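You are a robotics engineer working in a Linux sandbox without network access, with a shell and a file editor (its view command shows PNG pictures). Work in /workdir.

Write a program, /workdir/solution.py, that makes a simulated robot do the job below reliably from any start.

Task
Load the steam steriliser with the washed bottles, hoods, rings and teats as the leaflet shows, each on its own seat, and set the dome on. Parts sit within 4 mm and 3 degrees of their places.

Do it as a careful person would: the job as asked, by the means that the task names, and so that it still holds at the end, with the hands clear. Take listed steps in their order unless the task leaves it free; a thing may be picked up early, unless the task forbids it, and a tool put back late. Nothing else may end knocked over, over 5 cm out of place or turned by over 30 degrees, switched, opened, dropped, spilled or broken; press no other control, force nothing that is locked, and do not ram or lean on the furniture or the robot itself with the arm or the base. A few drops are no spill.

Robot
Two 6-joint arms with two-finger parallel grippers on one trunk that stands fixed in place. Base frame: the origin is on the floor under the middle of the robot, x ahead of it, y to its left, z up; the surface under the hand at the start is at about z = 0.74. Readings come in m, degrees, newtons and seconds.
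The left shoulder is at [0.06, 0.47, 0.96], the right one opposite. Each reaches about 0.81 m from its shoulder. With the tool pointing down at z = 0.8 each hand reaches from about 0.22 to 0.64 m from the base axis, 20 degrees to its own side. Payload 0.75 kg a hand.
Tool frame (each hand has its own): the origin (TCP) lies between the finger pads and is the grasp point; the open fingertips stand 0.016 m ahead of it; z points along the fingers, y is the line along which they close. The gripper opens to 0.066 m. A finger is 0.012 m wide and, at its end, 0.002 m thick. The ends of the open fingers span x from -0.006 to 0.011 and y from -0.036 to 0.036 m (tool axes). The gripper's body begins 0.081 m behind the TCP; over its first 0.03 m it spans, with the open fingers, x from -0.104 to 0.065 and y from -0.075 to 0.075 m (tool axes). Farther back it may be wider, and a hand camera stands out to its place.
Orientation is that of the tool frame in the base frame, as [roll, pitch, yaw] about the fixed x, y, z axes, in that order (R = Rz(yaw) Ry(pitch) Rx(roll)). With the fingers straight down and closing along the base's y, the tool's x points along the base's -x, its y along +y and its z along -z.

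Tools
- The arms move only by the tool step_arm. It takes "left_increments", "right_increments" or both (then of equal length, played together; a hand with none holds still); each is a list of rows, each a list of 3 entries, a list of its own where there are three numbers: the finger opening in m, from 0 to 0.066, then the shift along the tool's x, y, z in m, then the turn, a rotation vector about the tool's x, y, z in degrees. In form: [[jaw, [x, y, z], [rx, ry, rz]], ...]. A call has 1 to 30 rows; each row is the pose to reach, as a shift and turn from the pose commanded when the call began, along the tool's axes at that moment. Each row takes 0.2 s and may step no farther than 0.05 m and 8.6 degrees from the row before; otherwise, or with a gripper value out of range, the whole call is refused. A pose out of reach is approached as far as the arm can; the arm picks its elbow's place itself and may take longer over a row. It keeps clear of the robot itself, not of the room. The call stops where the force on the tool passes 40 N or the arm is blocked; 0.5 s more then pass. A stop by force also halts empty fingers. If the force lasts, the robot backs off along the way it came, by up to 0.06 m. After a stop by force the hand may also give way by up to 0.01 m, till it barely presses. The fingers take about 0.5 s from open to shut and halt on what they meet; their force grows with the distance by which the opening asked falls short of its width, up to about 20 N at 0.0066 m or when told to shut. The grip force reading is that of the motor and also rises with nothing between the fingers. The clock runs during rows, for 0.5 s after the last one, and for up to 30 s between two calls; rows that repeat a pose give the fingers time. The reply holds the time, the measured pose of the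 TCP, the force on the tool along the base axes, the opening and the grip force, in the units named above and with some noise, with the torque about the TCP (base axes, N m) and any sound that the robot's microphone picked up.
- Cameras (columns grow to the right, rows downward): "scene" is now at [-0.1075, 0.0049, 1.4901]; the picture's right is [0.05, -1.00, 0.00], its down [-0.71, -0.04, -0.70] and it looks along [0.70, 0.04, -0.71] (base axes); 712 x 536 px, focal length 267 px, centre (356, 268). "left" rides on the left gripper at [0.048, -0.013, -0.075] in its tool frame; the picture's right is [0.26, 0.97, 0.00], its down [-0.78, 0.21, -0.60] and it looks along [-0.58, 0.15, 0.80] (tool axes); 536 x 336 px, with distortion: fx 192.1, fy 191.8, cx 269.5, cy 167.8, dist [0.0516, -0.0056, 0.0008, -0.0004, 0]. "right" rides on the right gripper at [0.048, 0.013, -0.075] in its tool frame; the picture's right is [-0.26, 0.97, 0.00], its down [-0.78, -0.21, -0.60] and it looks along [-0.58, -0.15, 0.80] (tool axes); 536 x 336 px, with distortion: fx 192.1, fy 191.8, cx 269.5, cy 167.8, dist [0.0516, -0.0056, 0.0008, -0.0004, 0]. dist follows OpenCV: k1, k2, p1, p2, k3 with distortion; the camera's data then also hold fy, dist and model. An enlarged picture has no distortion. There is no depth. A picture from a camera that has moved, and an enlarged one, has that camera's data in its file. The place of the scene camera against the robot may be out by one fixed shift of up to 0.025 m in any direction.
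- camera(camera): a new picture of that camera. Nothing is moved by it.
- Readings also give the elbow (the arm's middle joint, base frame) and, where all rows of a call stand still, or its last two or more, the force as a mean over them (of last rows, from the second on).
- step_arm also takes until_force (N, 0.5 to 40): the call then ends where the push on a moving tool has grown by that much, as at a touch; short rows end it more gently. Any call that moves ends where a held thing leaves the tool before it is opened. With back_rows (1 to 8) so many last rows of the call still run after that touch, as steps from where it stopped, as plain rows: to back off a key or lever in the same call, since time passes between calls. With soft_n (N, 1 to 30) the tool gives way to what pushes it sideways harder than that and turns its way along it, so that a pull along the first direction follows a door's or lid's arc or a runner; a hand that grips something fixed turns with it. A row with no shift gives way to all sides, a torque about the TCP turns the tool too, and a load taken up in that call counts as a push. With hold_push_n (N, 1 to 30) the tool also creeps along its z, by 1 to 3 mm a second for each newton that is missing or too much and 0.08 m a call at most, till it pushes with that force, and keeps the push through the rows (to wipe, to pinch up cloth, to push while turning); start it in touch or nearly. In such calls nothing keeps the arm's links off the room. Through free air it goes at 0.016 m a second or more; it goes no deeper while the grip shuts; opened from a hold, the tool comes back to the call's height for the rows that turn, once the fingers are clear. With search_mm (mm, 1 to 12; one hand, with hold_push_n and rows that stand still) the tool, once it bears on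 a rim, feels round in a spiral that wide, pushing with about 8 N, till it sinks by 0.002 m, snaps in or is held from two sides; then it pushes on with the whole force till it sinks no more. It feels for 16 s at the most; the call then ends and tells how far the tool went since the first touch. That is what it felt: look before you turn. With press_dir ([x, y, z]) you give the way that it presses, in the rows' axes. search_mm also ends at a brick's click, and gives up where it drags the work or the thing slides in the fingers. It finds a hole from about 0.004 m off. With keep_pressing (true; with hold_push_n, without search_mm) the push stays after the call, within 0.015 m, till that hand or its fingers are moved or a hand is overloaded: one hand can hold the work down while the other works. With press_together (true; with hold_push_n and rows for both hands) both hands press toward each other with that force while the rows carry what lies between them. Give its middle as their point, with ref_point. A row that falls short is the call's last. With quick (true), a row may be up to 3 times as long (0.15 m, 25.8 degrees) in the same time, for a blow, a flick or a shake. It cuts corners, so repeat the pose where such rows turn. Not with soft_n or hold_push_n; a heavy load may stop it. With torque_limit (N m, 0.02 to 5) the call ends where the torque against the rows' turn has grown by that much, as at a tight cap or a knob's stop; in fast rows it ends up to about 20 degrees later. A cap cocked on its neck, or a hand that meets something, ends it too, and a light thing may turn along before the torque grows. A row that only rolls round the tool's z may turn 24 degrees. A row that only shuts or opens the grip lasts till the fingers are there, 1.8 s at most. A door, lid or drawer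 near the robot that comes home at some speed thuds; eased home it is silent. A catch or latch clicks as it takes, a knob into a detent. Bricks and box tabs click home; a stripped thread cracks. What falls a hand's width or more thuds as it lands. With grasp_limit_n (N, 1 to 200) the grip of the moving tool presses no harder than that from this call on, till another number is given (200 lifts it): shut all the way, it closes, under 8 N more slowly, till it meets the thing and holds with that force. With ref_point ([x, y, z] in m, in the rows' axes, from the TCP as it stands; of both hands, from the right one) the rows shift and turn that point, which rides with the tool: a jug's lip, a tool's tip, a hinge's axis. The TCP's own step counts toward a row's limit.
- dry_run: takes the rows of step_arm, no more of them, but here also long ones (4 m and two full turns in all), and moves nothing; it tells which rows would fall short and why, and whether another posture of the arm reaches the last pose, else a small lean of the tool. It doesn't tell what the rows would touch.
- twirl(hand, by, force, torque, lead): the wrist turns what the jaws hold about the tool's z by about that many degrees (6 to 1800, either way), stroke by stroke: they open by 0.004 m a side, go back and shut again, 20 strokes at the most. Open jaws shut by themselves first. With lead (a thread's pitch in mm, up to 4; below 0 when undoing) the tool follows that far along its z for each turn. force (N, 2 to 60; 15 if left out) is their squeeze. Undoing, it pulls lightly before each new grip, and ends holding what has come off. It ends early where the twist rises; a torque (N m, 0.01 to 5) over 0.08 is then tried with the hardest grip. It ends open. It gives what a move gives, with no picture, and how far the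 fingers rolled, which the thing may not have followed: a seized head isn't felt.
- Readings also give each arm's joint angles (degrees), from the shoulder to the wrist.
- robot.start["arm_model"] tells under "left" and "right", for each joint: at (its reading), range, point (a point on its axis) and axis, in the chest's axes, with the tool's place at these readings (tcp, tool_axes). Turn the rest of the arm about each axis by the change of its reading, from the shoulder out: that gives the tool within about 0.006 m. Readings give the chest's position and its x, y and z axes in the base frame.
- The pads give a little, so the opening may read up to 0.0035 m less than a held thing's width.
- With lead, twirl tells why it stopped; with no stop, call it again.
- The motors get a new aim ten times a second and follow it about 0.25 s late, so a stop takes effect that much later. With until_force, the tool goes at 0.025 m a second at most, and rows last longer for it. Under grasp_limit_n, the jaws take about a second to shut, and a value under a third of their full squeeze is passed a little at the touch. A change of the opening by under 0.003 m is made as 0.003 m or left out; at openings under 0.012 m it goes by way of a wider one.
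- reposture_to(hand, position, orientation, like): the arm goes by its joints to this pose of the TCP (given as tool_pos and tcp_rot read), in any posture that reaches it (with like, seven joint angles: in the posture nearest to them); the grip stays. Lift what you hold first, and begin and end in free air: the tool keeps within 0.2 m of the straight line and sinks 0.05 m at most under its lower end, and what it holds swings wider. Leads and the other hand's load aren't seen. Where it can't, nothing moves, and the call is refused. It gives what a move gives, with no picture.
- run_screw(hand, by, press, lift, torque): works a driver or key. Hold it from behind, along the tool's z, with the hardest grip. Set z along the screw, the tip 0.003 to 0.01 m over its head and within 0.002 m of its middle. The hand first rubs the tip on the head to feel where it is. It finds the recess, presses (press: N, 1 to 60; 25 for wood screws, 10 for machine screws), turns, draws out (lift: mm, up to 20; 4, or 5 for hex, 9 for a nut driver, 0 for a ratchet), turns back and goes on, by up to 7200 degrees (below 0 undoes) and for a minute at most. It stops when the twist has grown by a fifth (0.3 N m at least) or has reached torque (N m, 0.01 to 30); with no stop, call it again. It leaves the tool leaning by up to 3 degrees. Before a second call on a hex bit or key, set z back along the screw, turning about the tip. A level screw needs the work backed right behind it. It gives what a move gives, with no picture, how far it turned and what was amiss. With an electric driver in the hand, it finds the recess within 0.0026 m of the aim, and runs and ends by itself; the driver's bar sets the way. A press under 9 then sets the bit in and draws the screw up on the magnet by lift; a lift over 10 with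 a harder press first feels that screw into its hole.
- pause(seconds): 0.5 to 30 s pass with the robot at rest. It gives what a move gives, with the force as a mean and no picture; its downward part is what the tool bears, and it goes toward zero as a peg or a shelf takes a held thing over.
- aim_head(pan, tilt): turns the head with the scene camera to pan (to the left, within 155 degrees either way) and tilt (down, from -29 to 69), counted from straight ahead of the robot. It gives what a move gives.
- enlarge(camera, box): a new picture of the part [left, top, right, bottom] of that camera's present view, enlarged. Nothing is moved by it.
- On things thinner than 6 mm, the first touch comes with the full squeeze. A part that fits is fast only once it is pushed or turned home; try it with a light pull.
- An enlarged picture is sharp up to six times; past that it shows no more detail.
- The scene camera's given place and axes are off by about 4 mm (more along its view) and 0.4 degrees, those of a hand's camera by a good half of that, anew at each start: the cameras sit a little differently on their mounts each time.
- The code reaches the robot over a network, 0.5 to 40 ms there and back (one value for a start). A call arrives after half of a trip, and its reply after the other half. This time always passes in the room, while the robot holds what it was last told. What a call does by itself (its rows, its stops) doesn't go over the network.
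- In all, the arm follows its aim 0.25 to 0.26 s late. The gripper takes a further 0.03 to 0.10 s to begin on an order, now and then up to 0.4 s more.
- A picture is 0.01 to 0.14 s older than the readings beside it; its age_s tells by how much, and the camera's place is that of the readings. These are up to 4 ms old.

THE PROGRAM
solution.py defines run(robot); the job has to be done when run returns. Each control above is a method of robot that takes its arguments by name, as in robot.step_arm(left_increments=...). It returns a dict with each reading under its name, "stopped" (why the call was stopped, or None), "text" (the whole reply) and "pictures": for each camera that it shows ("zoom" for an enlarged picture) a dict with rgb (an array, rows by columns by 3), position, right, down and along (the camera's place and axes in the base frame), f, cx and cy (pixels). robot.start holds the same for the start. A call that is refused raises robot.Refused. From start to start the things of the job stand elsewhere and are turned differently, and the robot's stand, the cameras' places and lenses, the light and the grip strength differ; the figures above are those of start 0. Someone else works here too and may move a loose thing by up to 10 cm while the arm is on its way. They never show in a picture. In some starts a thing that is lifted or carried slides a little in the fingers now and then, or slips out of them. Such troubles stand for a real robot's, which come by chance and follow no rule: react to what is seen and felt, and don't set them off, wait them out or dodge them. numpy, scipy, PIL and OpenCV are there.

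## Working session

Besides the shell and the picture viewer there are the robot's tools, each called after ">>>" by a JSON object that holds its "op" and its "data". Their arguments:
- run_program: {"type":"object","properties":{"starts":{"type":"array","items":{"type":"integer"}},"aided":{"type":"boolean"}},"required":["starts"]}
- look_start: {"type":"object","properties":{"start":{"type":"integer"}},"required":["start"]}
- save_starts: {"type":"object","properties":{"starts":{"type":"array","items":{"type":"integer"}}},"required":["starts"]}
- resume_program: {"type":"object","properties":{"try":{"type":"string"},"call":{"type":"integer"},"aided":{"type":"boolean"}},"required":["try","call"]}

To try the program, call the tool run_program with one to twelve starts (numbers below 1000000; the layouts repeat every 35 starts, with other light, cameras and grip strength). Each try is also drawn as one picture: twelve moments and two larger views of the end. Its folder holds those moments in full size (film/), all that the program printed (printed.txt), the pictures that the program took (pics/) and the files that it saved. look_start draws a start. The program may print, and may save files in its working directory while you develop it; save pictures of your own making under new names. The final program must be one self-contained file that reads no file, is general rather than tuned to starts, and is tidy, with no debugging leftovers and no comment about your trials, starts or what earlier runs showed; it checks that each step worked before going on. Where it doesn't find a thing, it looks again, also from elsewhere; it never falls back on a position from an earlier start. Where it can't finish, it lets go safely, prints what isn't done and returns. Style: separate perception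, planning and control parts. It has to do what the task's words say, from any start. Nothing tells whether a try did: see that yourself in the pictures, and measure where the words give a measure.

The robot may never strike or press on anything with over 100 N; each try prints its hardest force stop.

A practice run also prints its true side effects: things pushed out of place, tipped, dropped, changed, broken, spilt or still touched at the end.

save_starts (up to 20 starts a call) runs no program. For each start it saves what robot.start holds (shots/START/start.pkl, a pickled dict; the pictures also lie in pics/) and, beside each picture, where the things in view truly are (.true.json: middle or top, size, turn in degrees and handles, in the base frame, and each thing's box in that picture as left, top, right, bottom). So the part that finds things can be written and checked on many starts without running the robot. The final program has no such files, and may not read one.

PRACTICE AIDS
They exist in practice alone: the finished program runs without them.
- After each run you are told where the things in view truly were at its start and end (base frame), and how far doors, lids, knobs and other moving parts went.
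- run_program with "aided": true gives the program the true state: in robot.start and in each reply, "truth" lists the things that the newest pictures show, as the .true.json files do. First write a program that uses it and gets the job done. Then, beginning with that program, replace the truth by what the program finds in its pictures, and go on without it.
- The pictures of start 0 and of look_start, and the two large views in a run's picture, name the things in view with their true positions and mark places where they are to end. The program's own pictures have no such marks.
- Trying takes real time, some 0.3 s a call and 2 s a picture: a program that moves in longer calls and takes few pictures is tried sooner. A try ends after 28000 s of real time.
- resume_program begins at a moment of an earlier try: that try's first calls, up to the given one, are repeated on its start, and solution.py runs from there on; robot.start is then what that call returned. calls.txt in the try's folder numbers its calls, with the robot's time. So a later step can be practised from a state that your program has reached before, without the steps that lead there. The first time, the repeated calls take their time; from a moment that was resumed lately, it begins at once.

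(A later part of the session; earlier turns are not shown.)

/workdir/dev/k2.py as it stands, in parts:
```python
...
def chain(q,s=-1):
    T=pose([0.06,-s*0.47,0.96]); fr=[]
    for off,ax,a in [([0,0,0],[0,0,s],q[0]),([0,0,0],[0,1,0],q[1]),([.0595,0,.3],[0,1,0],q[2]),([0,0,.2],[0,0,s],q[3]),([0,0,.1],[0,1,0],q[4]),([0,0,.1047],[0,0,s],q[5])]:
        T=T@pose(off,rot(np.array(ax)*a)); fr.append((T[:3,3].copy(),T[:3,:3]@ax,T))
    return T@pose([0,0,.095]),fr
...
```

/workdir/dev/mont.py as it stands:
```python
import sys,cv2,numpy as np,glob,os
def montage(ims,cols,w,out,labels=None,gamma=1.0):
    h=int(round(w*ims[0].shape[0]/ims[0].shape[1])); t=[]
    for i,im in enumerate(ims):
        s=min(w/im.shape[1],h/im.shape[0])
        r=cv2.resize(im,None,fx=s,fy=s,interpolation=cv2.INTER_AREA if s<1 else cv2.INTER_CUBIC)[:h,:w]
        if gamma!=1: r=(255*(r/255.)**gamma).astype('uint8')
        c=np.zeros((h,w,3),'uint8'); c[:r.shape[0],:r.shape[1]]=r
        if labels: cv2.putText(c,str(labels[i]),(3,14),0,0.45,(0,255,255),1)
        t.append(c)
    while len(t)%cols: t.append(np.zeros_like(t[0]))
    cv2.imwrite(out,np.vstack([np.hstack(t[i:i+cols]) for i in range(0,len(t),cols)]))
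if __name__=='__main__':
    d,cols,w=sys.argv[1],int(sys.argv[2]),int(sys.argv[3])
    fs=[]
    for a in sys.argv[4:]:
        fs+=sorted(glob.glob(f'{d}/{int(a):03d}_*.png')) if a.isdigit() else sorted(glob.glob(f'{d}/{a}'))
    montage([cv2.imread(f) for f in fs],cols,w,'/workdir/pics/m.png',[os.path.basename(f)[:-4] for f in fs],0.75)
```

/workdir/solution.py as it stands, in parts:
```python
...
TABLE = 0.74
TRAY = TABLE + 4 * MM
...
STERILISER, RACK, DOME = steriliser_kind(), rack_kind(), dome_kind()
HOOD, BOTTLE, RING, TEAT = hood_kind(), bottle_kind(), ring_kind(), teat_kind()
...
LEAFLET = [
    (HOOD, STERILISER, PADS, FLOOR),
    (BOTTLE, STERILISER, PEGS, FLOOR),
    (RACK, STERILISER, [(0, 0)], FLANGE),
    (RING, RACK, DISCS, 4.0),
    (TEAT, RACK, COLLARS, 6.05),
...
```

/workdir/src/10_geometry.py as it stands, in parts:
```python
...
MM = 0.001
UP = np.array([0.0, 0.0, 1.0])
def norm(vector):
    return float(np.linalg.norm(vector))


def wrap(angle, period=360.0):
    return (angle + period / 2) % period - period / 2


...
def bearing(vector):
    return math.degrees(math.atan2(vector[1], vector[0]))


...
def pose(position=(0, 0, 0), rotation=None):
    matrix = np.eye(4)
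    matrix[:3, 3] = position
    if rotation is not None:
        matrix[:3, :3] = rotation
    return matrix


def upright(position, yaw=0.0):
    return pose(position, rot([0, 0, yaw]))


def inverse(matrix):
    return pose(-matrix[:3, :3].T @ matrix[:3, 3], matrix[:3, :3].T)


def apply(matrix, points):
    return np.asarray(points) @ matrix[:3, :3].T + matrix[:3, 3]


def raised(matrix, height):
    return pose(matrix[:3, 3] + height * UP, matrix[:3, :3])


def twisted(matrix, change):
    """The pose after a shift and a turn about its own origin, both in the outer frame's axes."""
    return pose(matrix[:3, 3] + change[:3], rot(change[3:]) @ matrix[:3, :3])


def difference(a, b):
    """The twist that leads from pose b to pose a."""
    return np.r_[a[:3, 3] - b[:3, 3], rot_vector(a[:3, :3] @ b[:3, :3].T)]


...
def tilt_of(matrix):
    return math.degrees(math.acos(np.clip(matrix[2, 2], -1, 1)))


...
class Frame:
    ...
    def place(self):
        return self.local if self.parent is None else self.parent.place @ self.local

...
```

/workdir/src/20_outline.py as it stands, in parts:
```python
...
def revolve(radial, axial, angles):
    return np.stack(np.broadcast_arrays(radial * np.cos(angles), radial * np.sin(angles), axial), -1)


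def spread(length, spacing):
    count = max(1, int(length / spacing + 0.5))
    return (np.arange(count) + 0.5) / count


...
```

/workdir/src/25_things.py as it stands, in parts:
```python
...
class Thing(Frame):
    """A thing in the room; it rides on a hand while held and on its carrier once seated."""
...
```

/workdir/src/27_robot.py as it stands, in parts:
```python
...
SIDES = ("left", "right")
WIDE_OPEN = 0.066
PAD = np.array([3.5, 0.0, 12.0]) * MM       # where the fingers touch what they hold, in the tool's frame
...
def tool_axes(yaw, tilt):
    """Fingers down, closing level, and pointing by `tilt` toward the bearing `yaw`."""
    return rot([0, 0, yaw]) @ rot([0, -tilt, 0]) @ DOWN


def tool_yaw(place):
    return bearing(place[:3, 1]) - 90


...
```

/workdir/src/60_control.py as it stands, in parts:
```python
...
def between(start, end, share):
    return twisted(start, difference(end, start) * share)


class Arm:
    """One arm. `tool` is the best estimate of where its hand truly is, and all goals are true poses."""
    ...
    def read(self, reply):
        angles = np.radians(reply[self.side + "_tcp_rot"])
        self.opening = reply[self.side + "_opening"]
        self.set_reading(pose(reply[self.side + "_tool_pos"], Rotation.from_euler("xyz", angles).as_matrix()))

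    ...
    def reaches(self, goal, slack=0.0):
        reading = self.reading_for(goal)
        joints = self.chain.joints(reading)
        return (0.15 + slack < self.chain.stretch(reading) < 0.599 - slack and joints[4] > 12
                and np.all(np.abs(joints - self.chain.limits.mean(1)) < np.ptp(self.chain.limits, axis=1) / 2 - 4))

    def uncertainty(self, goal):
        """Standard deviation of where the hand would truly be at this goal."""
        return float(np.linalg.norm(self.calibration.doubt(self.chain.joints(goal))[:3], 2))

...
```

View /workdir/start0/pics/000_scene.png

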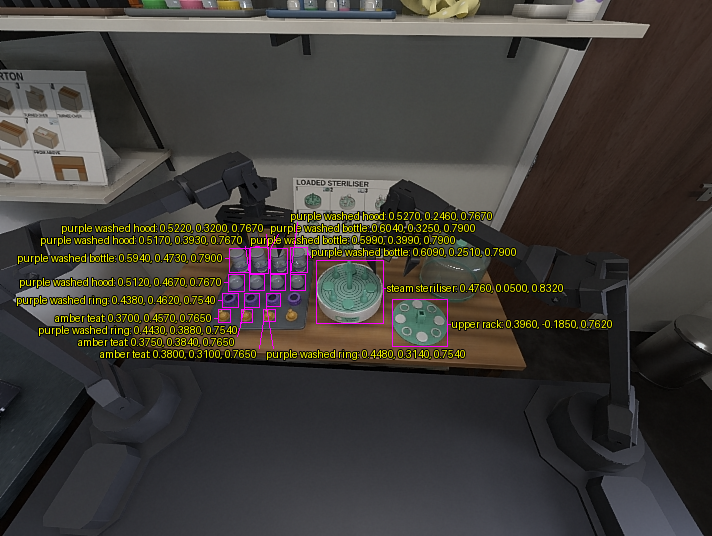

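```bash
cd /workdir && ls runs runs/007_start0 runs/007_start0/pics start0 start0/pics pics | head -120; python3 -c "
import pickle
s=pickle.load(open('shots/0/start.pkl','rb'))
print(s.keys()); print(s['text'][:3000]); print(s['arm_model']['left'])
"; cat shots/0/pics/000_scene.true.json | head -c 3500
```

```text
pics:
all20.png
m.png
m1.png
m2.png
z1.png
z2.png

runs:
002_start1
003_start17
004_start17
005_start15
006_start11
007_start0
007_start11
007_start14
007_start3

runs/007_start0:
calls.txt
film
film.png
log.pkl
pics
printed.txt
solution.py
survey.jpg

runs/007_start0/pics:
000_left.json
000_left.png
000_right.json
000_right.png
000_scene.json
000_scene.png
004_zoom.json
004_zoom.png
005_zoom.json
005_zoom.png
006_zoom.json
006_zoom.png
007_zoom.json
007_zoom.png
008_zoom.json
008_zoom.png
009_zoom.json
009_zoom.png

start0:
pics

start0/pics:
000_left.json
000_left.png
000_right.json
000_right.png
000_scene.json
000_scene.png
dict_keys(['stopped', 'text', 'clock', 'left_tool_pos', 'left_tcp_rot', 'left_wrist_force', 'left_torque', 'left_opening', 'left_finger_force', 'left_joint angles', 'left_elbow', 'right_tool_pos', 'right_tcp_rot', 'right_wrist_force', 'right_torque', 'right_opening', 'right_finger_force', 'right_joint angles', 'right_elbow', 'chest position', 'chest axes', 'head pan, tilt', 'pictures', 'arm_model'])
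clock: 0.0
left_tool_pos: [0.3436, 0.2386, 1.076]
left_tcp_rot: [179.4, -0.6, 179.9]
left_wrist_force: [0.4, -0.5, 0.9]
left_torque: [-0.01, 0.02, 0.01]
left_opening: 0.0659
left_finger_force: 0.2
left_joint angles: [39.2, 1.9, 0.0, 84.6, 0.0, 94.3, 39.1]
left_elbow: [0.1139, 0.4259, 1.258]
right_tool_pos: [0.3474, -0.0594, 1.0266]
right_tcp_rot: [-179.3, -0.6, -179.6]
right_wrist_force: [-0.1, 0.8, -0.9]
right_torque: [-0.02, -0.01, 0.0]
right_opening: 0.0659
right_finger_force: 0.0
right_joint angles: [55.0, 31.4, 0.0, 50.7, 0.1, 98.8, 54.6]
right_elbow: [0.179, -0.3001, 1.1848]
chest position: [-0.0001, -0.0, 0.9599]
chest axes: [[1.0, 0.0004, 0.0], [-0.0004, 1.0, 0.0], [0.0, 0.0, 1.0]]
head pan, tilt: [2.8, 45.2]
{'at': [39.25, 1.94, 0.0, 84.63, -0.02, 94.31, 39.1], 'range': [[-175.0, 175.0], [-104.0, 70.0], [0.0, 0.0], [2.0, 178.0], [-175.0, 175.0], [-105.0, 126.0], [-175.0, 175.0]], 'point': [[0.06, 0.47, -0.048], [0.06, 0.47, 0.0], [0.06, 0.47, 0.0], [0.114, 0.4259, 0.2978], [0.2686, 0.2996, 0.3098], [0.3459, 0.2364, 0.3157], [0.3446, 0.2375, 0.211]], 'axis': [[0.0, 0.0, -1.0], [0.6327, 0.7744, 0.0], [0.0, 0.0, 0.0], [0.6327, 0.7744, 0.0], [-0.773, 0.6316, -0.0598], [0.6327, 0.7744, 0.0004], [0.0117, -0.0101, 0.9999]], 'slides': [False, False, False, False, False, False, False], 'tcp': [0.3436, 0.2385, 0.116], 'tool_axes': [[-0.9999, 0.0018, 0.0109], [0.0019, 0.9999, 0.0101], [-0.0109, 0.0101, -0.9999]]}
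{"time_s": 0.0, "things": [{"name": "steam steriliser", "centre": [0.476, 0.05, 0.832], "size": [0.232, 0.232, 0.185], "yaw": -90.0, "tilt": 0, "foot_top_z": [0.74, 0.925], "box": [316, 260, 383, 323]}, {"name": "purple washed hood", "centre": [0.512, 0.467, 0.767], "size": [0.05, 0.05, 0.047], "yaw": -86.0, "tilt": 0, "foot_top_z": [0.744, 0.791], "box": [228, 274, 244, 291]}, {"name": "purple washed ring", "centre": [0.438, 0.462, 0.754], "size": [0.046, 0.046, 0.02], "yaw": -86.0, "tilt": 0, "foot_top_z": [0.744, 0.764], "box": [222, 293, 238, 307]}, {"name": "purple washed bottle", "centre": [0.599, 0.399, 0.79], "size": [0.053, 0.053, 0.092], "yaw": 94.0, "tilt": 180, "foot_top_z": [0.744, 0.836], "box": [250, 247, 268, 273]}, {"name": "amber teat", "centre": [0.37, 0.457, 0.765], "size": [0.037, 0.037, 0.042], "yaw": -86.0, "tilt": 0, "foot_top_z": [0.744, 0.786], "box": [218, 309, 230, 322]}, {"name": "purple washed hood", "centre": [0.517, 0.393, 0.767], "size": [0.05, 0.05, 0.047], "yaw": -86.0, "tilt": 0, "foot_top_z": [0.744, 0.791], "box": [249, 274, 264, 290]}, {"name": "purple washed ring", "centre": [0.443, 0.388, 0.754], "size": [0.046, 0.046, 0.02], "yaw": -86.0, "tilt": 0, "foot_top_z": [0.744, 0.764], "box": [244, 293, 259, 307]}, {"name": "amber teat", "centre": [0.375, 0.384, 0.765], "size": [0.037, 0.037, 0.042], "yaw": -86.0, "tilt": 0, "foot_top_z": [0.744, 0.786], "box": [241, 309, 252, 322]}, {"name": "purple washed bottle", "centre": [0.594, 0.473, 0.79], "size": [0.053, 0.053, 0.092], "yaw": 94.0, "tilt": 180, "foot_top_z": [0.744, 0.836], "box": [229, 248, 249, 272]}, {"name": "purple washed bottle", "centre": [0.604, 0.325, 0.79], "size": [0.053, 0.053, 0.092], "yaw": 94.0, "tilt": 180, "foot_top_z": [0.744, 0.836], "box": [270, 248, 287, 273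]}, {"name": "purple washed hood", "centre": [0.522, 0.32, 0.767], "size": [0.05, 0.05, 0.047], "yaw": -86.0, "tilt": 0, "foot_top_z": [0.744, 0.791], "box": [270, 274, 285, 290]}, {"name": "purple washed ring", "centre": [0.448, 0.314, 0.754], "size": [0.046, 0.046, 0.02], "yaw": -86.0, "tilt": 0, "foot_top_z": [0.744, 0.764], "box": [266, 293, 280, 306]}, {"name": "upper rack", "centre": [0.396, -0.185, 0.762], "size": [0.18, 0.18, 0.045], "yaw": -90.0, "tilt": 0, "foot_top_z": [0.74, 0.785], "box": [392, 299, 447, 346]}, {"name": "amber teat", "centre": [0.38, 0.31, 0.765], "size": [0.037, 0.037, 0.042], "yaw": -86.0, "tilt": 0, "foot_top_z": [0.744, 0.786], "box": [263, 309, 275, 321]}, {"name": "purple washed bottle", "centre": [0.609, 0.251, 0.79], "size": [0.053, 0.053, 0.092], "yaw": 94.0, "tilt": 180, "foot_top_z": [0.744, 0.836], "box": [290, 247, 307, 272]}, {"name": "purple washed hood", "centre": [0.527, 0.246, 0.767], "size": [0.05, 0.05, 0.047], "yaw": -86.0, "tilt": 0, "foot_top_z": [0.744, 0.791], "box": [290, 274, 305, 290]}]}
```

View /workdir/runs/007_start0/survey.jpg

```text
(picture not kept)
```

```bash
cd /workdir && python3 -c "
import json
for n in range(20):
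    t=json.load(open(f'shots/{n}/pics/000_scene.true.json'))['things']
    S=[u for u in t if 'steriliser' in u['name']][0]; R=[u for u in t if 'rack' in u['name']]
    B=[u['centre'][:2] for u in t if 'bottle' in u['name']]
    print(n,S['centre'][:2],S['yaw'],R and (R[0]['centre'][:2],R[0]['yaw']),sorted(B,key=lambda b:b[1])[::3])
"; ls runs/005_start15/pics | head -80
```

```text
0 [0.476, 0.05] -90.0 ([0.396, -0.185], -90.0) [[0.609, 0.251], [0.594, 0.473]]
1 [0.426, 0.1] -90.0 ([0.346, -0.135], -90.0) [[0.543, 0.294], [0.543, 0.516]]
2 [0.376, 0.05] -90.0 ([0.296, -0.185], -90.0) [[0.493, 0.244], [0.493, 0.466]]
3 [0.376, 0.1] -90.0 ([0.286, -0.151], -89.0) [[0.5, 0.289], [0.5, 0.511]]
4 [0.476, 0.05] -90.0 ([0.396, -0.185], -90.0) [[0.6, 0.247], [0.592, 0.469]]
5 [0.476, 0.1] -90.0 ([0.39, -0.14], -89.0) [[0.589, 0.286], [0.588, 0.508]]
6 [0.476, 0.1] -90.0 ([0.386, -0.123], -90.0) [[0.593, 0.294], [0.593, 0.516]]
7 [0.376, 0.1] -90.0 ([0.287, -0.138], -85.0) [[0.493, 0.294], [0.493, 0.516]]
8 [0.426, 0.15] -90.0 ([0.346, -0.085], -90.0) [[0.541, 0.333], [0.543, 0.555]]
9 [0.476, 0.1] -90.0 ([0.385, -0.124], -88.0) [[0.608, 0.299], [0.597, 0.521]]
10 [0.376, 0.05] -90.0 ([0.296, -0.185], -90.0) [[0.493, 0.244], [0.493, 0.466]]
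11 [0.476, 0.05] -90.0 ([0.389, -0.183], -91.0) [[0.593, 0.244], [0.593, 0.466]]
12 [0.376, 0.05] -90.0 ([0.296, -0.185], -90.0) [[0.504, 0.24], [0.502, 0.462]]
13 [0.476, 0.1] -90.0 ([0.396, -0.135], -90.0) [[0.593, 0.294], [0.593, 0.516]]
14 [0.476, 0.1] -90.0 ([0.393, -0.124], -89.0) [[0.593, 0.294], [0.593, 0.516]]
15 [0.426, 0.1] -90.0 ([0.342, -0.143], -91.0) [[0.543, 0.294], [0.543, 0.516]]
16 [0.426, 0.05] -90.0 ([0.342, -0.196], -88.0) [[0.543, 0.244], [0.543, 0.466]]
17 [0.376, 0.05] -90.0 ([0.296, -0.185], -90.0) [[0.511, 0.251], [0.498, 0.472]]
18 [0.376, 0.1] -90.0 ([0.296, -0.147], -90.0) [[0.501, 0.29], [0.503, 0.512]]
19 [0.426, 0.15] -90.0 ([0.336, -0.077], -89.0) [[0.543, 0.334], [0.55, 0.556]]
000_left.json
000_left.png
000_right.json
000_right.png
000_scene.json
000_scene.png
004_scene.json
004_scene.png
005_zoom.json
005_zoom.png
006_zoom.json
006_zoom.png
007_zoom.json
007_zoom.png
008_zoom.json
008_zoom.png
009_zoom.json
009_zoom.png
010_zoom.json
010_zoom.png
011_zoom.json
011_zoom.png
015_left.json
015_left.png
016_zoom.json
016_zoom.png
018_left.json
018_left.png
019_zoom.json
019_zoom.png
021_left.json
021_left.png
022_zoom.json
022_zoom.png
025_left.json
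025_left.png
026_zoom.json
026_zoom.png
028_left.json
028_left.png
029_zoom.json
029_zoom.png
032_left.json
032_left.png
033_zoom.json
033_zoom.png
035_left.json
035_left.png
036_zoom.json
036_zoom.png
038_left.json
038_left.png
039_zoom.json
039_zoom.png
042_left.json
042_left.png
043_zoom.json
043_zoom.png
045_left.json
045_left.png
046_zoom.json
046_zoom.png
048_left.json
048_left.png
049_zoom.json
049_zoom.png
052_left.json
052_left.png
053_zoom.json
053_zoom.png
055_left.json
055_left.png
056_zoom.json
056_zoom.png
061_left.json
061_left.png
062_zoom.json
062_zoom.png
064_left.json
064_left.png
```

```bash
cd /workdir && cat > src/50_planning.py <<'EOF'
# =====================================================================================
# Planning: what goes where, in which grip, by which way
# =====================================================================================

# start and goal are poses of the thing, each turned so that the tool is at `pose @ grip`.
Move = namedtuple("Move", "cost arm thing grip start goal")
TILTS = (0, 10, 20, 30, 37, 44, 50, 56)
TRAVEL_MARGIN = 10 * MM
# What must be kept clear of, as pillars (x, y, radius, top): the table, and the robot's own stand.
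SURROUNDINGS = [(0, 0, 9, TRAY), (-8.815, 0, 9, 0.835), (0.06, 0.47, 0.11, 1.0), (0.06, -0.47, 0.11, 1.0)]


def grip_of(kind, tilt):
    """The tool's pose in the frame of the thing that it holds."""
    axes = tool_axes(0, tilt)
    return pose(kind.handling.height * MM * UP - axes @ PAD, axes)


def open_width(kind, play):
    return min(WIDE_OPEN, (kind.handling.width + 2 * play) * MM)


def pillars_of(thing):
    x, y, z0, z1, radius = thing.kind.bulk.T
    foot, head = apply(thing.place, np.c_[x, y, z0]), apply(thing.place, np.c_[x, y, z1])
    top = np.maximum(foot[:, 2], head[:, 2]) + radius * norm(thing.place[:2, 2])
    return np.c_[(foot + head)[:, :2] / 2, radius + np.linalg.norm((head - foot)[:, :2], axis=1) / 2, top]


def bulk_points(kind):
    """Points over the undersides of a thing's cylinders."""
    return np.concatenate([revolve(share * radius, z0, 2 * np.pi * spread(2 * np.pi * share * radius, 10 * MM)) + [x, y, 0]
                           for x, y, z0, _, radius in kind.bulk for share in np.linspace(0, 1, 2 + int(radius / 0.012))])


def clearances(points, pillars, padding=0.0, beyond=30 * MM):
    """The least distance of the points from each pillar that is near."""
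    low, high = points.min(0) - beyond, points.max(0) + beyond
    outside = np.linalg.norm(pillars[:, :2] - np.clip(pillars[:, :2], low[:2], high[:2]), axis=1)
    x, y, radius, top = pillars[(outside < pillars[:, 2]) & (pillars[:, 3] > low[2])].T[:, :, None]
    near = points[:, 2] < top.max(initial=0) + beyond
    beside, above = np.hypot(points[near, 0] - x, points[near, 1] - y) - radius, points[near, 2] - top
    gaps = np.where(np.minimum(beside, above) > 0, np.hypot(beside, above), np.maximum(beside, above))
    return np.r_[(gaps - (padding * np.ones(len(points)))[near]).min(1, initial=beyond), beyond]


class Planner:
    """Chooses moves and routes for the room as the list of things has it."""

    def __init__(self, things, arms):
        self.things, self.arms = things, arms

    def first(self, kind):
        return next((thing for thing in self.things if thing.kind is kind), None)

    def pillars(self, without=None):
        leaflet = self.first(STERILISER).position + [0.21 + 1.0, 0, 0]
        return np.vstack([SURROUNDINGS, [*leaflet[:2], 1.0, 1.02],
                          *(pillars_of(thing) for thing in self.things if thing is not without)])

    def seats(self, kind):
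        """The poses in which things of this kind are to end."""
        carrier, spots, height = next((self.first(row[1]), *row[2:]) for row in LEAFLET if row[0] is kind)
        return [carrier.place @ pose(np.array([*spot, height]) * MM) for spot in spots] if carrier else []

    def stances(self, arm, kind, place, tilt, pillars):
        """The ways (cost, turned pose of the thing) to hold a thing that stands at a place, best first."""
        grip, hand = grip_of(kind, tilt), hand_points(open_width(kind, 5))
        padding = np.interp(hand[:, 2], [-80 * MM, 10 * MM], [5 * MM, 0])
        ahead = bearing(place[:3, 3] - arm.chain.shoulder)
        options = []
        for yaw in bearing(place[:3, 0]) + np.arange(0, 360, kind.period or 10):
            aside, turned = abs(wrap(yaw - ahead)), upright(place[:3, 3], yaw)
            stretch = arm.chain.stretch(raised(turned @ grip, kind.handling.lift * MM))
            if aside < 130 and stretch < 0.62 and all(arm.reaches(raised(turned @ grip, lift * MM), 6 * MM)
                                                     for lift in (0, kind.handling.lift + 10)):
                gaps = clearances(apply(turned @ grip, hand), pillars, padding)
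                if gaps.min() > 0:
                    cost = (4 * np.exp(-gaps / (4 * MM)).sum() + 0.3 * (aside / 90) ** 2 + 0.2 * ((tilt - 15) / 30) ** 2
                            + math.exp((stretch - 0.595) / 0.015))
                    options.append((cost, turned))
        return sorted(options, key=lambda option: option[0])[:3]

    def moves(self, arm, things, start_of, goal):
        """The ways for an arm to bring one of these like things to the goal, best first."""
        kind, options = things[0].kind, []
        for tilt in TILTS:
            gives = self.stances(arm, kind, goal, tilt, self.pillars(things[0] if kind.count == 1 else None))
            for thing in things if gives else []:
                takes = self.stances(arm, kind, start_of(thing), tilt, self.pillars(thing))
                for (take_cost, start), (give_cost, end) in itertools.product(takes, gives):
                    turn = abs(wrap(bearing(end[:3, 0]) - bearing(start[:3, 0]))) / 90
                    options.append(Move(take_cost + give_cost + turn * (1.0 if kind.period else 0.1),
                                        arm, thing, grip_of(kind, tilt), start, end))
        return sorted(options, key=lambda move: move.cost)

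    def best_move(self, arms, things, goal, start_of=lambda thing: thing.place):
        for move in sorted((move for arm in arms for move in self.moves(arm, things, start_of, goal)[:12]),
                           key=lambda move: move.cost):
            lift = move.thing.kind.handling.lift * MM
            if self.route(move.arm, move.start @ move.grip, raised(move.goal, lift) @ move.grip, move.thing, move.grip):
                return move
        return None

    def route(self, arm, start, end, load=None, grip=None):
        """Corners of the lowest clear way up, across and down for the tool, or None."""
        body = hand_points(arm.jaw)
        if load is not None:
            body = np.r_[body, apply(inverse(grip), bulk_points(load.kind))]
        pillars = self.pillars(load)
        margin = TRAVEL_MARGIN + 2 * max(arm.uncertainty(start), arm.uncertainty(end))
        aside = [wrap(tool_yaw(place) - bearing(place[:3, 3] - arm.chain.shoulder)) for place in (start, end)]
        middle = between(start, end, 0.5)
        if abs(wrap(tool_yaw(middle) - bearing(middle[:3, 3] - arm.chain.shoulder) - np.mean(aside))) > 90:
            middle = twisted(middle, np.r_[0, 0, 0, 0, 0, 180])
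        count = 2 + int(norm(difference(end, start) / [0.04, 0.04, 1, 20, 20, 20]))
        across = [between(one, other, share) for one, other in ((start, middle), (middle, end))
                  for share in np.linspace(0, 1, count)]
        for height in np.arange(max(start[2, 3], end[2, 3]), 1.25, 5 * MM):
            path = [raised(place, height - place[2, 3]) for place in across]
            if all(clearances(apply(place, body), pillars, beyond=2 * margin).min() > margin for place in path):
                return [path[0], path[count], path[-1], end] if all(arm.reaches(place) for place in path) else None
        return None
EOF
cat > dev/p1.py <<'EOF'
exec(open('dev/common.py').read())
import functools
hand_points=functools.lru_cache(None)(hand_points)
class R: pass
def world(n):
    start=pickle.load(open(f'shots/{n}/start.pkl','rb')); R.start=start
    tr=json.load(open(f'shots/{n}/pics/000_scene.true.json'))['things']
    S=[u for u in tr if 'steriliser' in u['name']][0]['centre']
    things=[Thing(STERILISER,upright([*S[:2],TABLE])),Thing(RACK,upright([S[0]-.08,S[1]-.235,TABLE])),Thing(DOME,upright([S[0]+.11,S[1]-.375,TABLE]))]
    for k,dx in ((TEAT,-.107),(RING,-.039),(HOOD,.035),(BOTTLE,.117)):
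        for i in range(4): things.append(Thing(k,upright([S[0]+dx,S[1]+.194+.074*i,TRAY])))
    arms=[Arm(R,s) for s in SIDES]
    for a in arms: a.uncertainty=lambda g:0.002
    return things,arms,S
for n in map(int,sys.argv[1:]):
    things,arms,S=world(n); P=Planner(things,arms); print('start',n,S[:2])
    for kind,*_ in LEAFLET:
        loose=[t for t in things if t.kind is kind]
        for seat in sorted(P.seats(kind),key=lambda s:-norm(s[:3,3]-arms[0].chain.shoulder)):
            t0=time.time(); m=P.best_move(arms,loose,seat)
            if m is None:
                print('  ',kind.name,'NONE',[len(P.moves(a,loose,lambda t:t.place,seat)) for a in arms]); loose.pop().local=seat; continue
            hand=hand_points(open_width(kind,5))
            cl=[clearances(apply(p@m.grip,hand),P.pillars(m.thing)).min()*1000 for p in (m.start,m.goal)]
            print('  ',kind.name,m.arm.side,'cost %.2f tilt %.0f'%(m.cost,180-tilt_of(m.grip)),'yaws %.0f %.0f'%(bearing(m.start[:3,0]),bearing(m.goal[:3,0])),'clear',np.round(cl,1),'stretch %.3f %.3f'%tuple(m.arm.chain.stretch(p@m.grip) for p in (m.start,m.goal)),'t %.1f'%(time.time()-t0))
            m.thing.local=seat; loose.remove(m.thing)
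EOF
python3 dev/p1.py 0 5 8 2
```

```text
start 0 [0.476, 0.05]
   hood left cost 4.69 tilt 44 yaws -30 0 clear [15.6  5.1] stretch 0.335 0.562 t 1.5
   hood left cost 4.86 tilt 44 yaws -30 -90 clear [15.6  5.1] stretch 0.328 0.560 t 0.7
   hood left cost 1.47 tilt 30 yaws -40 0 clear [16.  8.] stretch 0.382 0.487 t 1.2
   hood left cost 1.44 tilt 30 yaws -10 -90 clear [16.  8.] stretch 0.407 0.486 t 0.7
   bottle NONE [0, 0]
   bottle left cost 0.35 tilt 30 yaws -40 -10 clear [20.6 21.9] stretch 0.457 0.534 t 1.0
   bottle left cost 0.33 tilt 30 yaws -50 -80 clear [25.6 21.9] stretch 0.475 0.533 t 0.7
   bottle left cost 0.07 tilt 20 yaws -40 -40 clear [30.  24.5] stretch 0.517 0.466 t 0.7
   rack right cost 1.86 tilt 44 yaws 90 90 clear [14.4  8.1] stretch 0.366 0.574 t 0.1
   ring left cost 5.89 tilt 44 yaws -100 0 clear [3.6 3.6] stretch 0.428 0.564 t 1.2
   ring left cost 5.71 tilt 44 yaws -110 -100 clear [3.6 3.6] stretch 0.433 0.585 t 0.8
   ring left cost 3.58 tilt 10 yaws -40 -50 clear [5.2 5.2] stretch 0.375 0.540 t 1.2
   ring left cost 3.52 tilt 10 yaws -30 -40 clear [5.2 5.2] stretch 0.406 0.540 t 0.7
   teat NONE [96, 0]
   teat left cost 1.78 tilt 20 yaws -40 -50 clear [10.5  7. ] stretch 0.258 0.550 t 1.2
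   teat left cost 1.78 tilt 20 yaws -50 -40 clear [10.5  7. ] stretch 0.283 0.549 t 0.8
   teat left cost 1.77 tilt 0 yaws -20 40 clear [12.   8.4] stretch 0.386 0.554 t 0.8
   dome right cost 0.99 tilt 56 yaws 30 50 clear [30.  24.6] stretch 0.387 0.511 t 0.2
start 5 [0.476, 0.1]
   hood left cost 3.70 tilt 50 yaws -40 -90 clear [11.7  7.5] stretch 0.365 0.531 t 0.8
   hood left cost 4.73 tilt 44 yaws -30 0 clear [15.6  5.1] stretch 0.331 0.519 t 0.8
   hood left cost 1.51 tilt 30 yaws -40 -90 clear [16.  8.] stretch 0.374 0.462 t 1.1
   hood left cost 1.42 tilt 30 yaws -40 0 clear [16.  8.] stretch 0.388 0.445 t 0.8
   bottle left cost 2.88 tilt 20 yaws -70 -20 clear [22.7  7.3] stretch 0.525 0.577 t 0.5
   bottle left cost 0.37 tilt 30 yaws -40 -80 clear [20.6 21.9] stretch 0.470 0.509 t 1.0
   bottle left cost 0.31 tilt 20 yaws -40 -10 clear [18.  18.5] stretch 0.484 0.519 t 1.0
   bottle left cost 0.06 tilt 20 yaws -20 -30 clear [30.  23.7] stretch 0.479 0.434 t 0.7
   rack right cost 2.86 tilt 56 yaws 90 90 clear [11.3  8.1] stretch 0.379 0.582 t 0.1
   ring left cost 5.25 tilt 30 yaws -110 -100 clear [4. 4.] stretch 0.420 0.582 t 1.2
   ring left cost 5.13 tilt 30 yaws -110 10 clear [4. 4.] stretch 0.413 0.567 t 1.0
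   ring left cost 3.61 tilt 10 yaws -40 -40 clear [5.2 5.2] stretch 0.358 0.510 t 1.0
   ring left cost 3.51 tilt 10 yaws -10 -50 clear [5.2 5.2] stretch 0.345 0.505 t 0.8
   teat NONE [178, 0]
   teat left cost 1.53 tilt 10 yaws -40 -40 clear [11.2  7.7] stretch 0.323 0.558 t 1.2
   teat left cost 1.51 tilt 10 yaws -30 -50 clear [11.2  7.7] stretch 0.293 0.550 t 1.0
   teat left cost 1.64 tilt 0 yaws 0 40 clear [12.   8.4] stretch 0.314 0.522 t 0.7
   dome NONE [0, 0]
start 8 [0.426, 0.15]
   hood left cost 3.27 tilt 10 yaws -40 -160 clear [17.2  6.7] stretch 0.394 0.566 t 1.5
   hood left cost 3.10 tilt 10 yaws 40 70 clear [17.2  6.7] stretch 0.404 0.556 t 1.9
   hood left cost 1.54 tilt 30 yaws -40 -90 clear [16.  8.] stretch 0.334 0.397 t 1.1
   hood left cost 1.37 tilt 37 yaws 0 0 clear [15.7  7.7] stretch 0.282 0.364 t 0.9
   bottle left cost 0.37 tilt 10 yaws -60 -50 clear [23.  17.9] stretch 0.481 0.539 t 1.7
   bottle left cost 0.36 tilt 10 yaws -60 -90 clear [23.  20.9] stretch 0.472 0.495 t 1.3
   bottle left cost 0.29 tilt 20 yaws 50 0 clear [24.7 23.9] stretch 0.444 0.460 t 1.2
   bottle left cost 0.09 tilt 20 yaws 0 -30 clear [30.  23.7] stretch 0.429 0.366 t 0.7
   rack left cost 0.79 tilt 30 yaws -90 -90 clear [22.   8.1] stretch 0.535 0.453 t 0.1
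   ring left cost 3.59 tilt 0 yaws -50 -50 clear [6. 6.] stretch 0.334 0.563 t 1.7
   ring left cost 3.48 tilt 0 yaws -30 -40 clear [6. 6.] stretch 0.354 0.558 t 1.4
   ring left cost 3.59 tilt 0 yaws 40 40 clear [6. 6.] stretch 0.344 0.477 t 1.0
   ring left cost 3.52 tilt 10 yaws -10 -50 clear [5.2 5.2] stretch 0.296 0.438 t 0.8
   teat left cost 1.93 tilt 10 yaws 30 40 clear [11.2  7.7] stretch 0.244 0.573 t 1.6
   teat left cost 1.40 tilt 0 yaws -20 -50 clear [12.   8.4] stretch 0.268 0.527 t 1.3
   teat left cost 1.38 tilt 0 yaws -20 -40 clear [12.   8.4] stretch 0.292 0.519 t 1.1
   teat left cost 1.61 tilt 0 yaws 10 40 clear [12.   8.4] stretch 0.264 0.456 t 0.7
   dome NONE [0, 0]
start 2 [0.376, 0.05]
   hood left cost 4.61 tilt 44 yaws -30 0 clear [15.6  5.1] stretch 0.239 0.521 t 2.3
   hood left cost 3.67 tilt 20 yaws -40 -120 clear [16.5  5. ] stretch 0.300 0.558 t 1.3
   hood left cost 1.59 tilt 30 yaws -50 0 clear [16.  8.] stretch 0.294 0.446 t 1.4
   hood left cost 1.42 tilt 30 yaws -10 -90 clear [16.  8.] stretch 0.325 0.403 t 0.9
   bottle left cost 2.14 tilt 20 yaws -70 -70 clear [22.7  7.3] stretch 0.444 0.544 t 0.9
   bottle left cost 0.35 tilt 20 yaws -40 -10 clear [18.  18.5] stretch 0.387 0.513 t 1.7
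   bottle left cost 0.24 tilt 20 yaws -50 -90 clear [24.7 23.9] stretch 0.394 0.488 t 1.1
   bottle left cost 0.07 tilt 20 yaws -30 -40 clear [30.  24.5] stretch 0.396 0.405 t 0.8
   rack right cost 0.88 tilt 30 yaws 90 90 clear [21.7  8.1] stretch 0.298 0.546 t 0.1
   ring left cost 4.74 tilt 10 yaws -40 -40 clear [5.2 5.2] stretch 0.252 0.569 t 1.7
   ring left cost 4.30 tilt 20 yaws -120 -120 clear [4.5 4.5] stretch 0.353 0.569 t 1.4
   ring left cost 3.56 tilt 10 yaws -40 -50 clear [5.2 5.2] stretch 0.258 0.485 t 1.2
   ring left cost 3.49 tilt 10 yaws -30 -40 clear [5.2 5.2] stretch 0.283 0.472 t 0.8
   teat left cost 2.96 tilt 20 yaws -100 -110 clear [10.5  7. ] stretch 0.272 0.579 t 1.5
   teat left cost 1.55 tilt 0 yaws -40 -40 clear [12.   8.4] stretch 0.262 0.568 t 1.5
   teat left cost 1.43 tilt 0 yaws -30 -50 clear [12.   8.4] stretch 0.227 0.551 t 1.0
   teat left cost 1.69 tilt 0 yaws -10 -130 clear [12.   8.4] stretch 0.213 0.493 t 0.8
   dome right cost 0.56 tilt 44 yaws 30 60 clear [30.  24.6] stretch 0.328 0.493 t 0.4
```

```bash
cd /workdir && head -c 2500 runs/003_start17/calls.txt; ls runs/003_start17/pics | grep png | tr '\n' ' '; echo; ls runs/004_start17/pics | grep png | tr '\n' ' '; echo; ls runs/006_start11/pics | grep png | tr '\n' ' '; echo; ls runs/002_start1/ runs/007_start0/film; python3 dev/mont.py runs/003_start17/pics 6 330 '*zoom.png'
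```

```text
1 2.5 s step_arm
2 2.6 s camera
3 2.6 s enlarge
4 2.6 s enlarge
5 2.6 s enlarge
6 2.7 s enlarge
7 2.7 s enlarge
8 2.8 s enlarge
9 2.8 s enlarge
10 2.8 s enlarge
11 2.8 s enlarge
000_left.png 000_right.png 000_scene.png 002_scene.png 003_zoom.png 004_zoom.png 005_zoom.png 006_zoom.png 007_zoom.png 008_zoom.png 009_zoom.png 010_zoom.png 011_zoom.png 
000_left.png 000_right.png 000_scene.png 003_zoom.png 006_zoom.png 008_zoom.png 011_zoom.png 015_zoom.png 016_right.png 017_zoom.png 018_zoom.png 022_left.png 
000_left.png 000_right.png 000_scene.png 005_left.png 006_zoom.png 008_left.png 011_left.png 012_zoom.png 014_left.png 162_right.png 163_zoom.png 165_right.png 167_right.png 168_zoom.png 170_right.png 
runs/002_start1/:
pics

runs/007_start0/film:
00_0s.png
01_0s.png
02_0s.png
03_9s.png
04_9s.png
05_9s.png
06_9s.png
07_9s.png
08_9s.png
09_9s.png
10_9s.png
11_9s.png
```

View /workdir/pics/m.png

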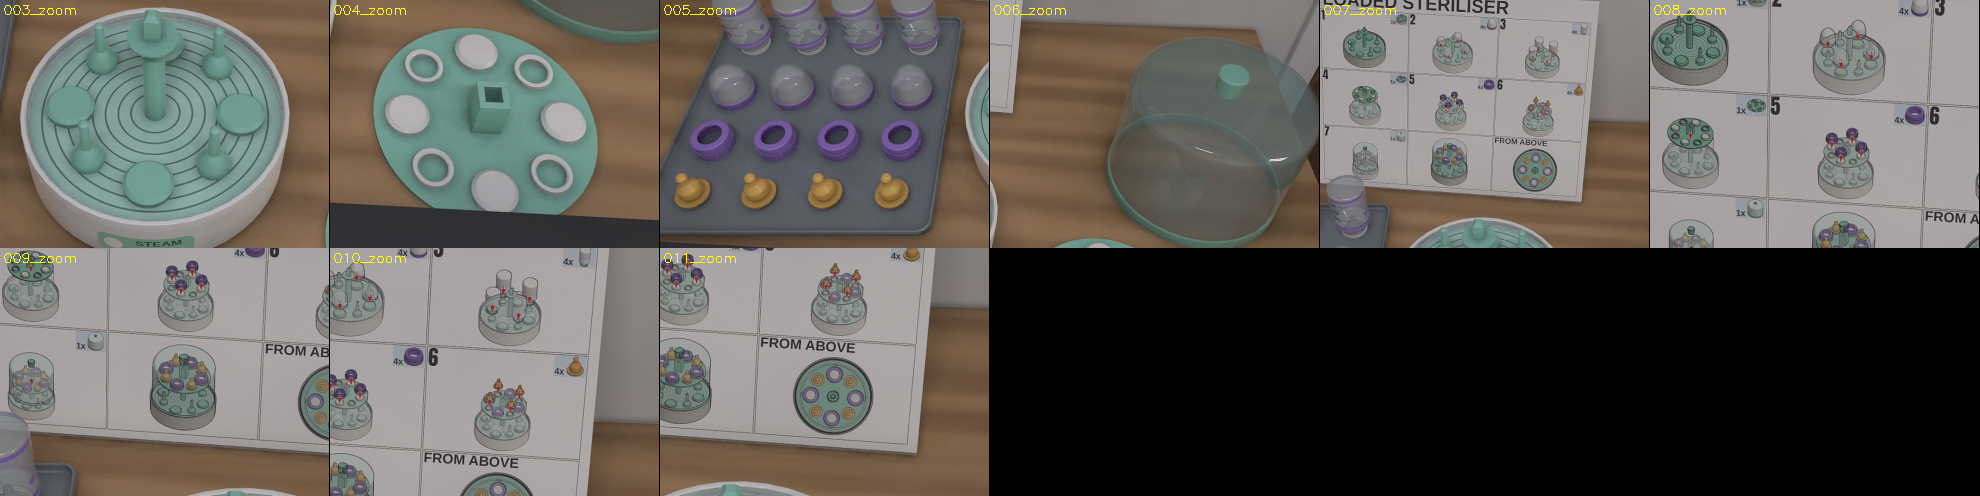

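```bash
cd /workdir && python3 dev/mont.py runs/004_start17/pics 3 660 3 6 8 11 15 16 17 18 22
```

```text
(no output)
```

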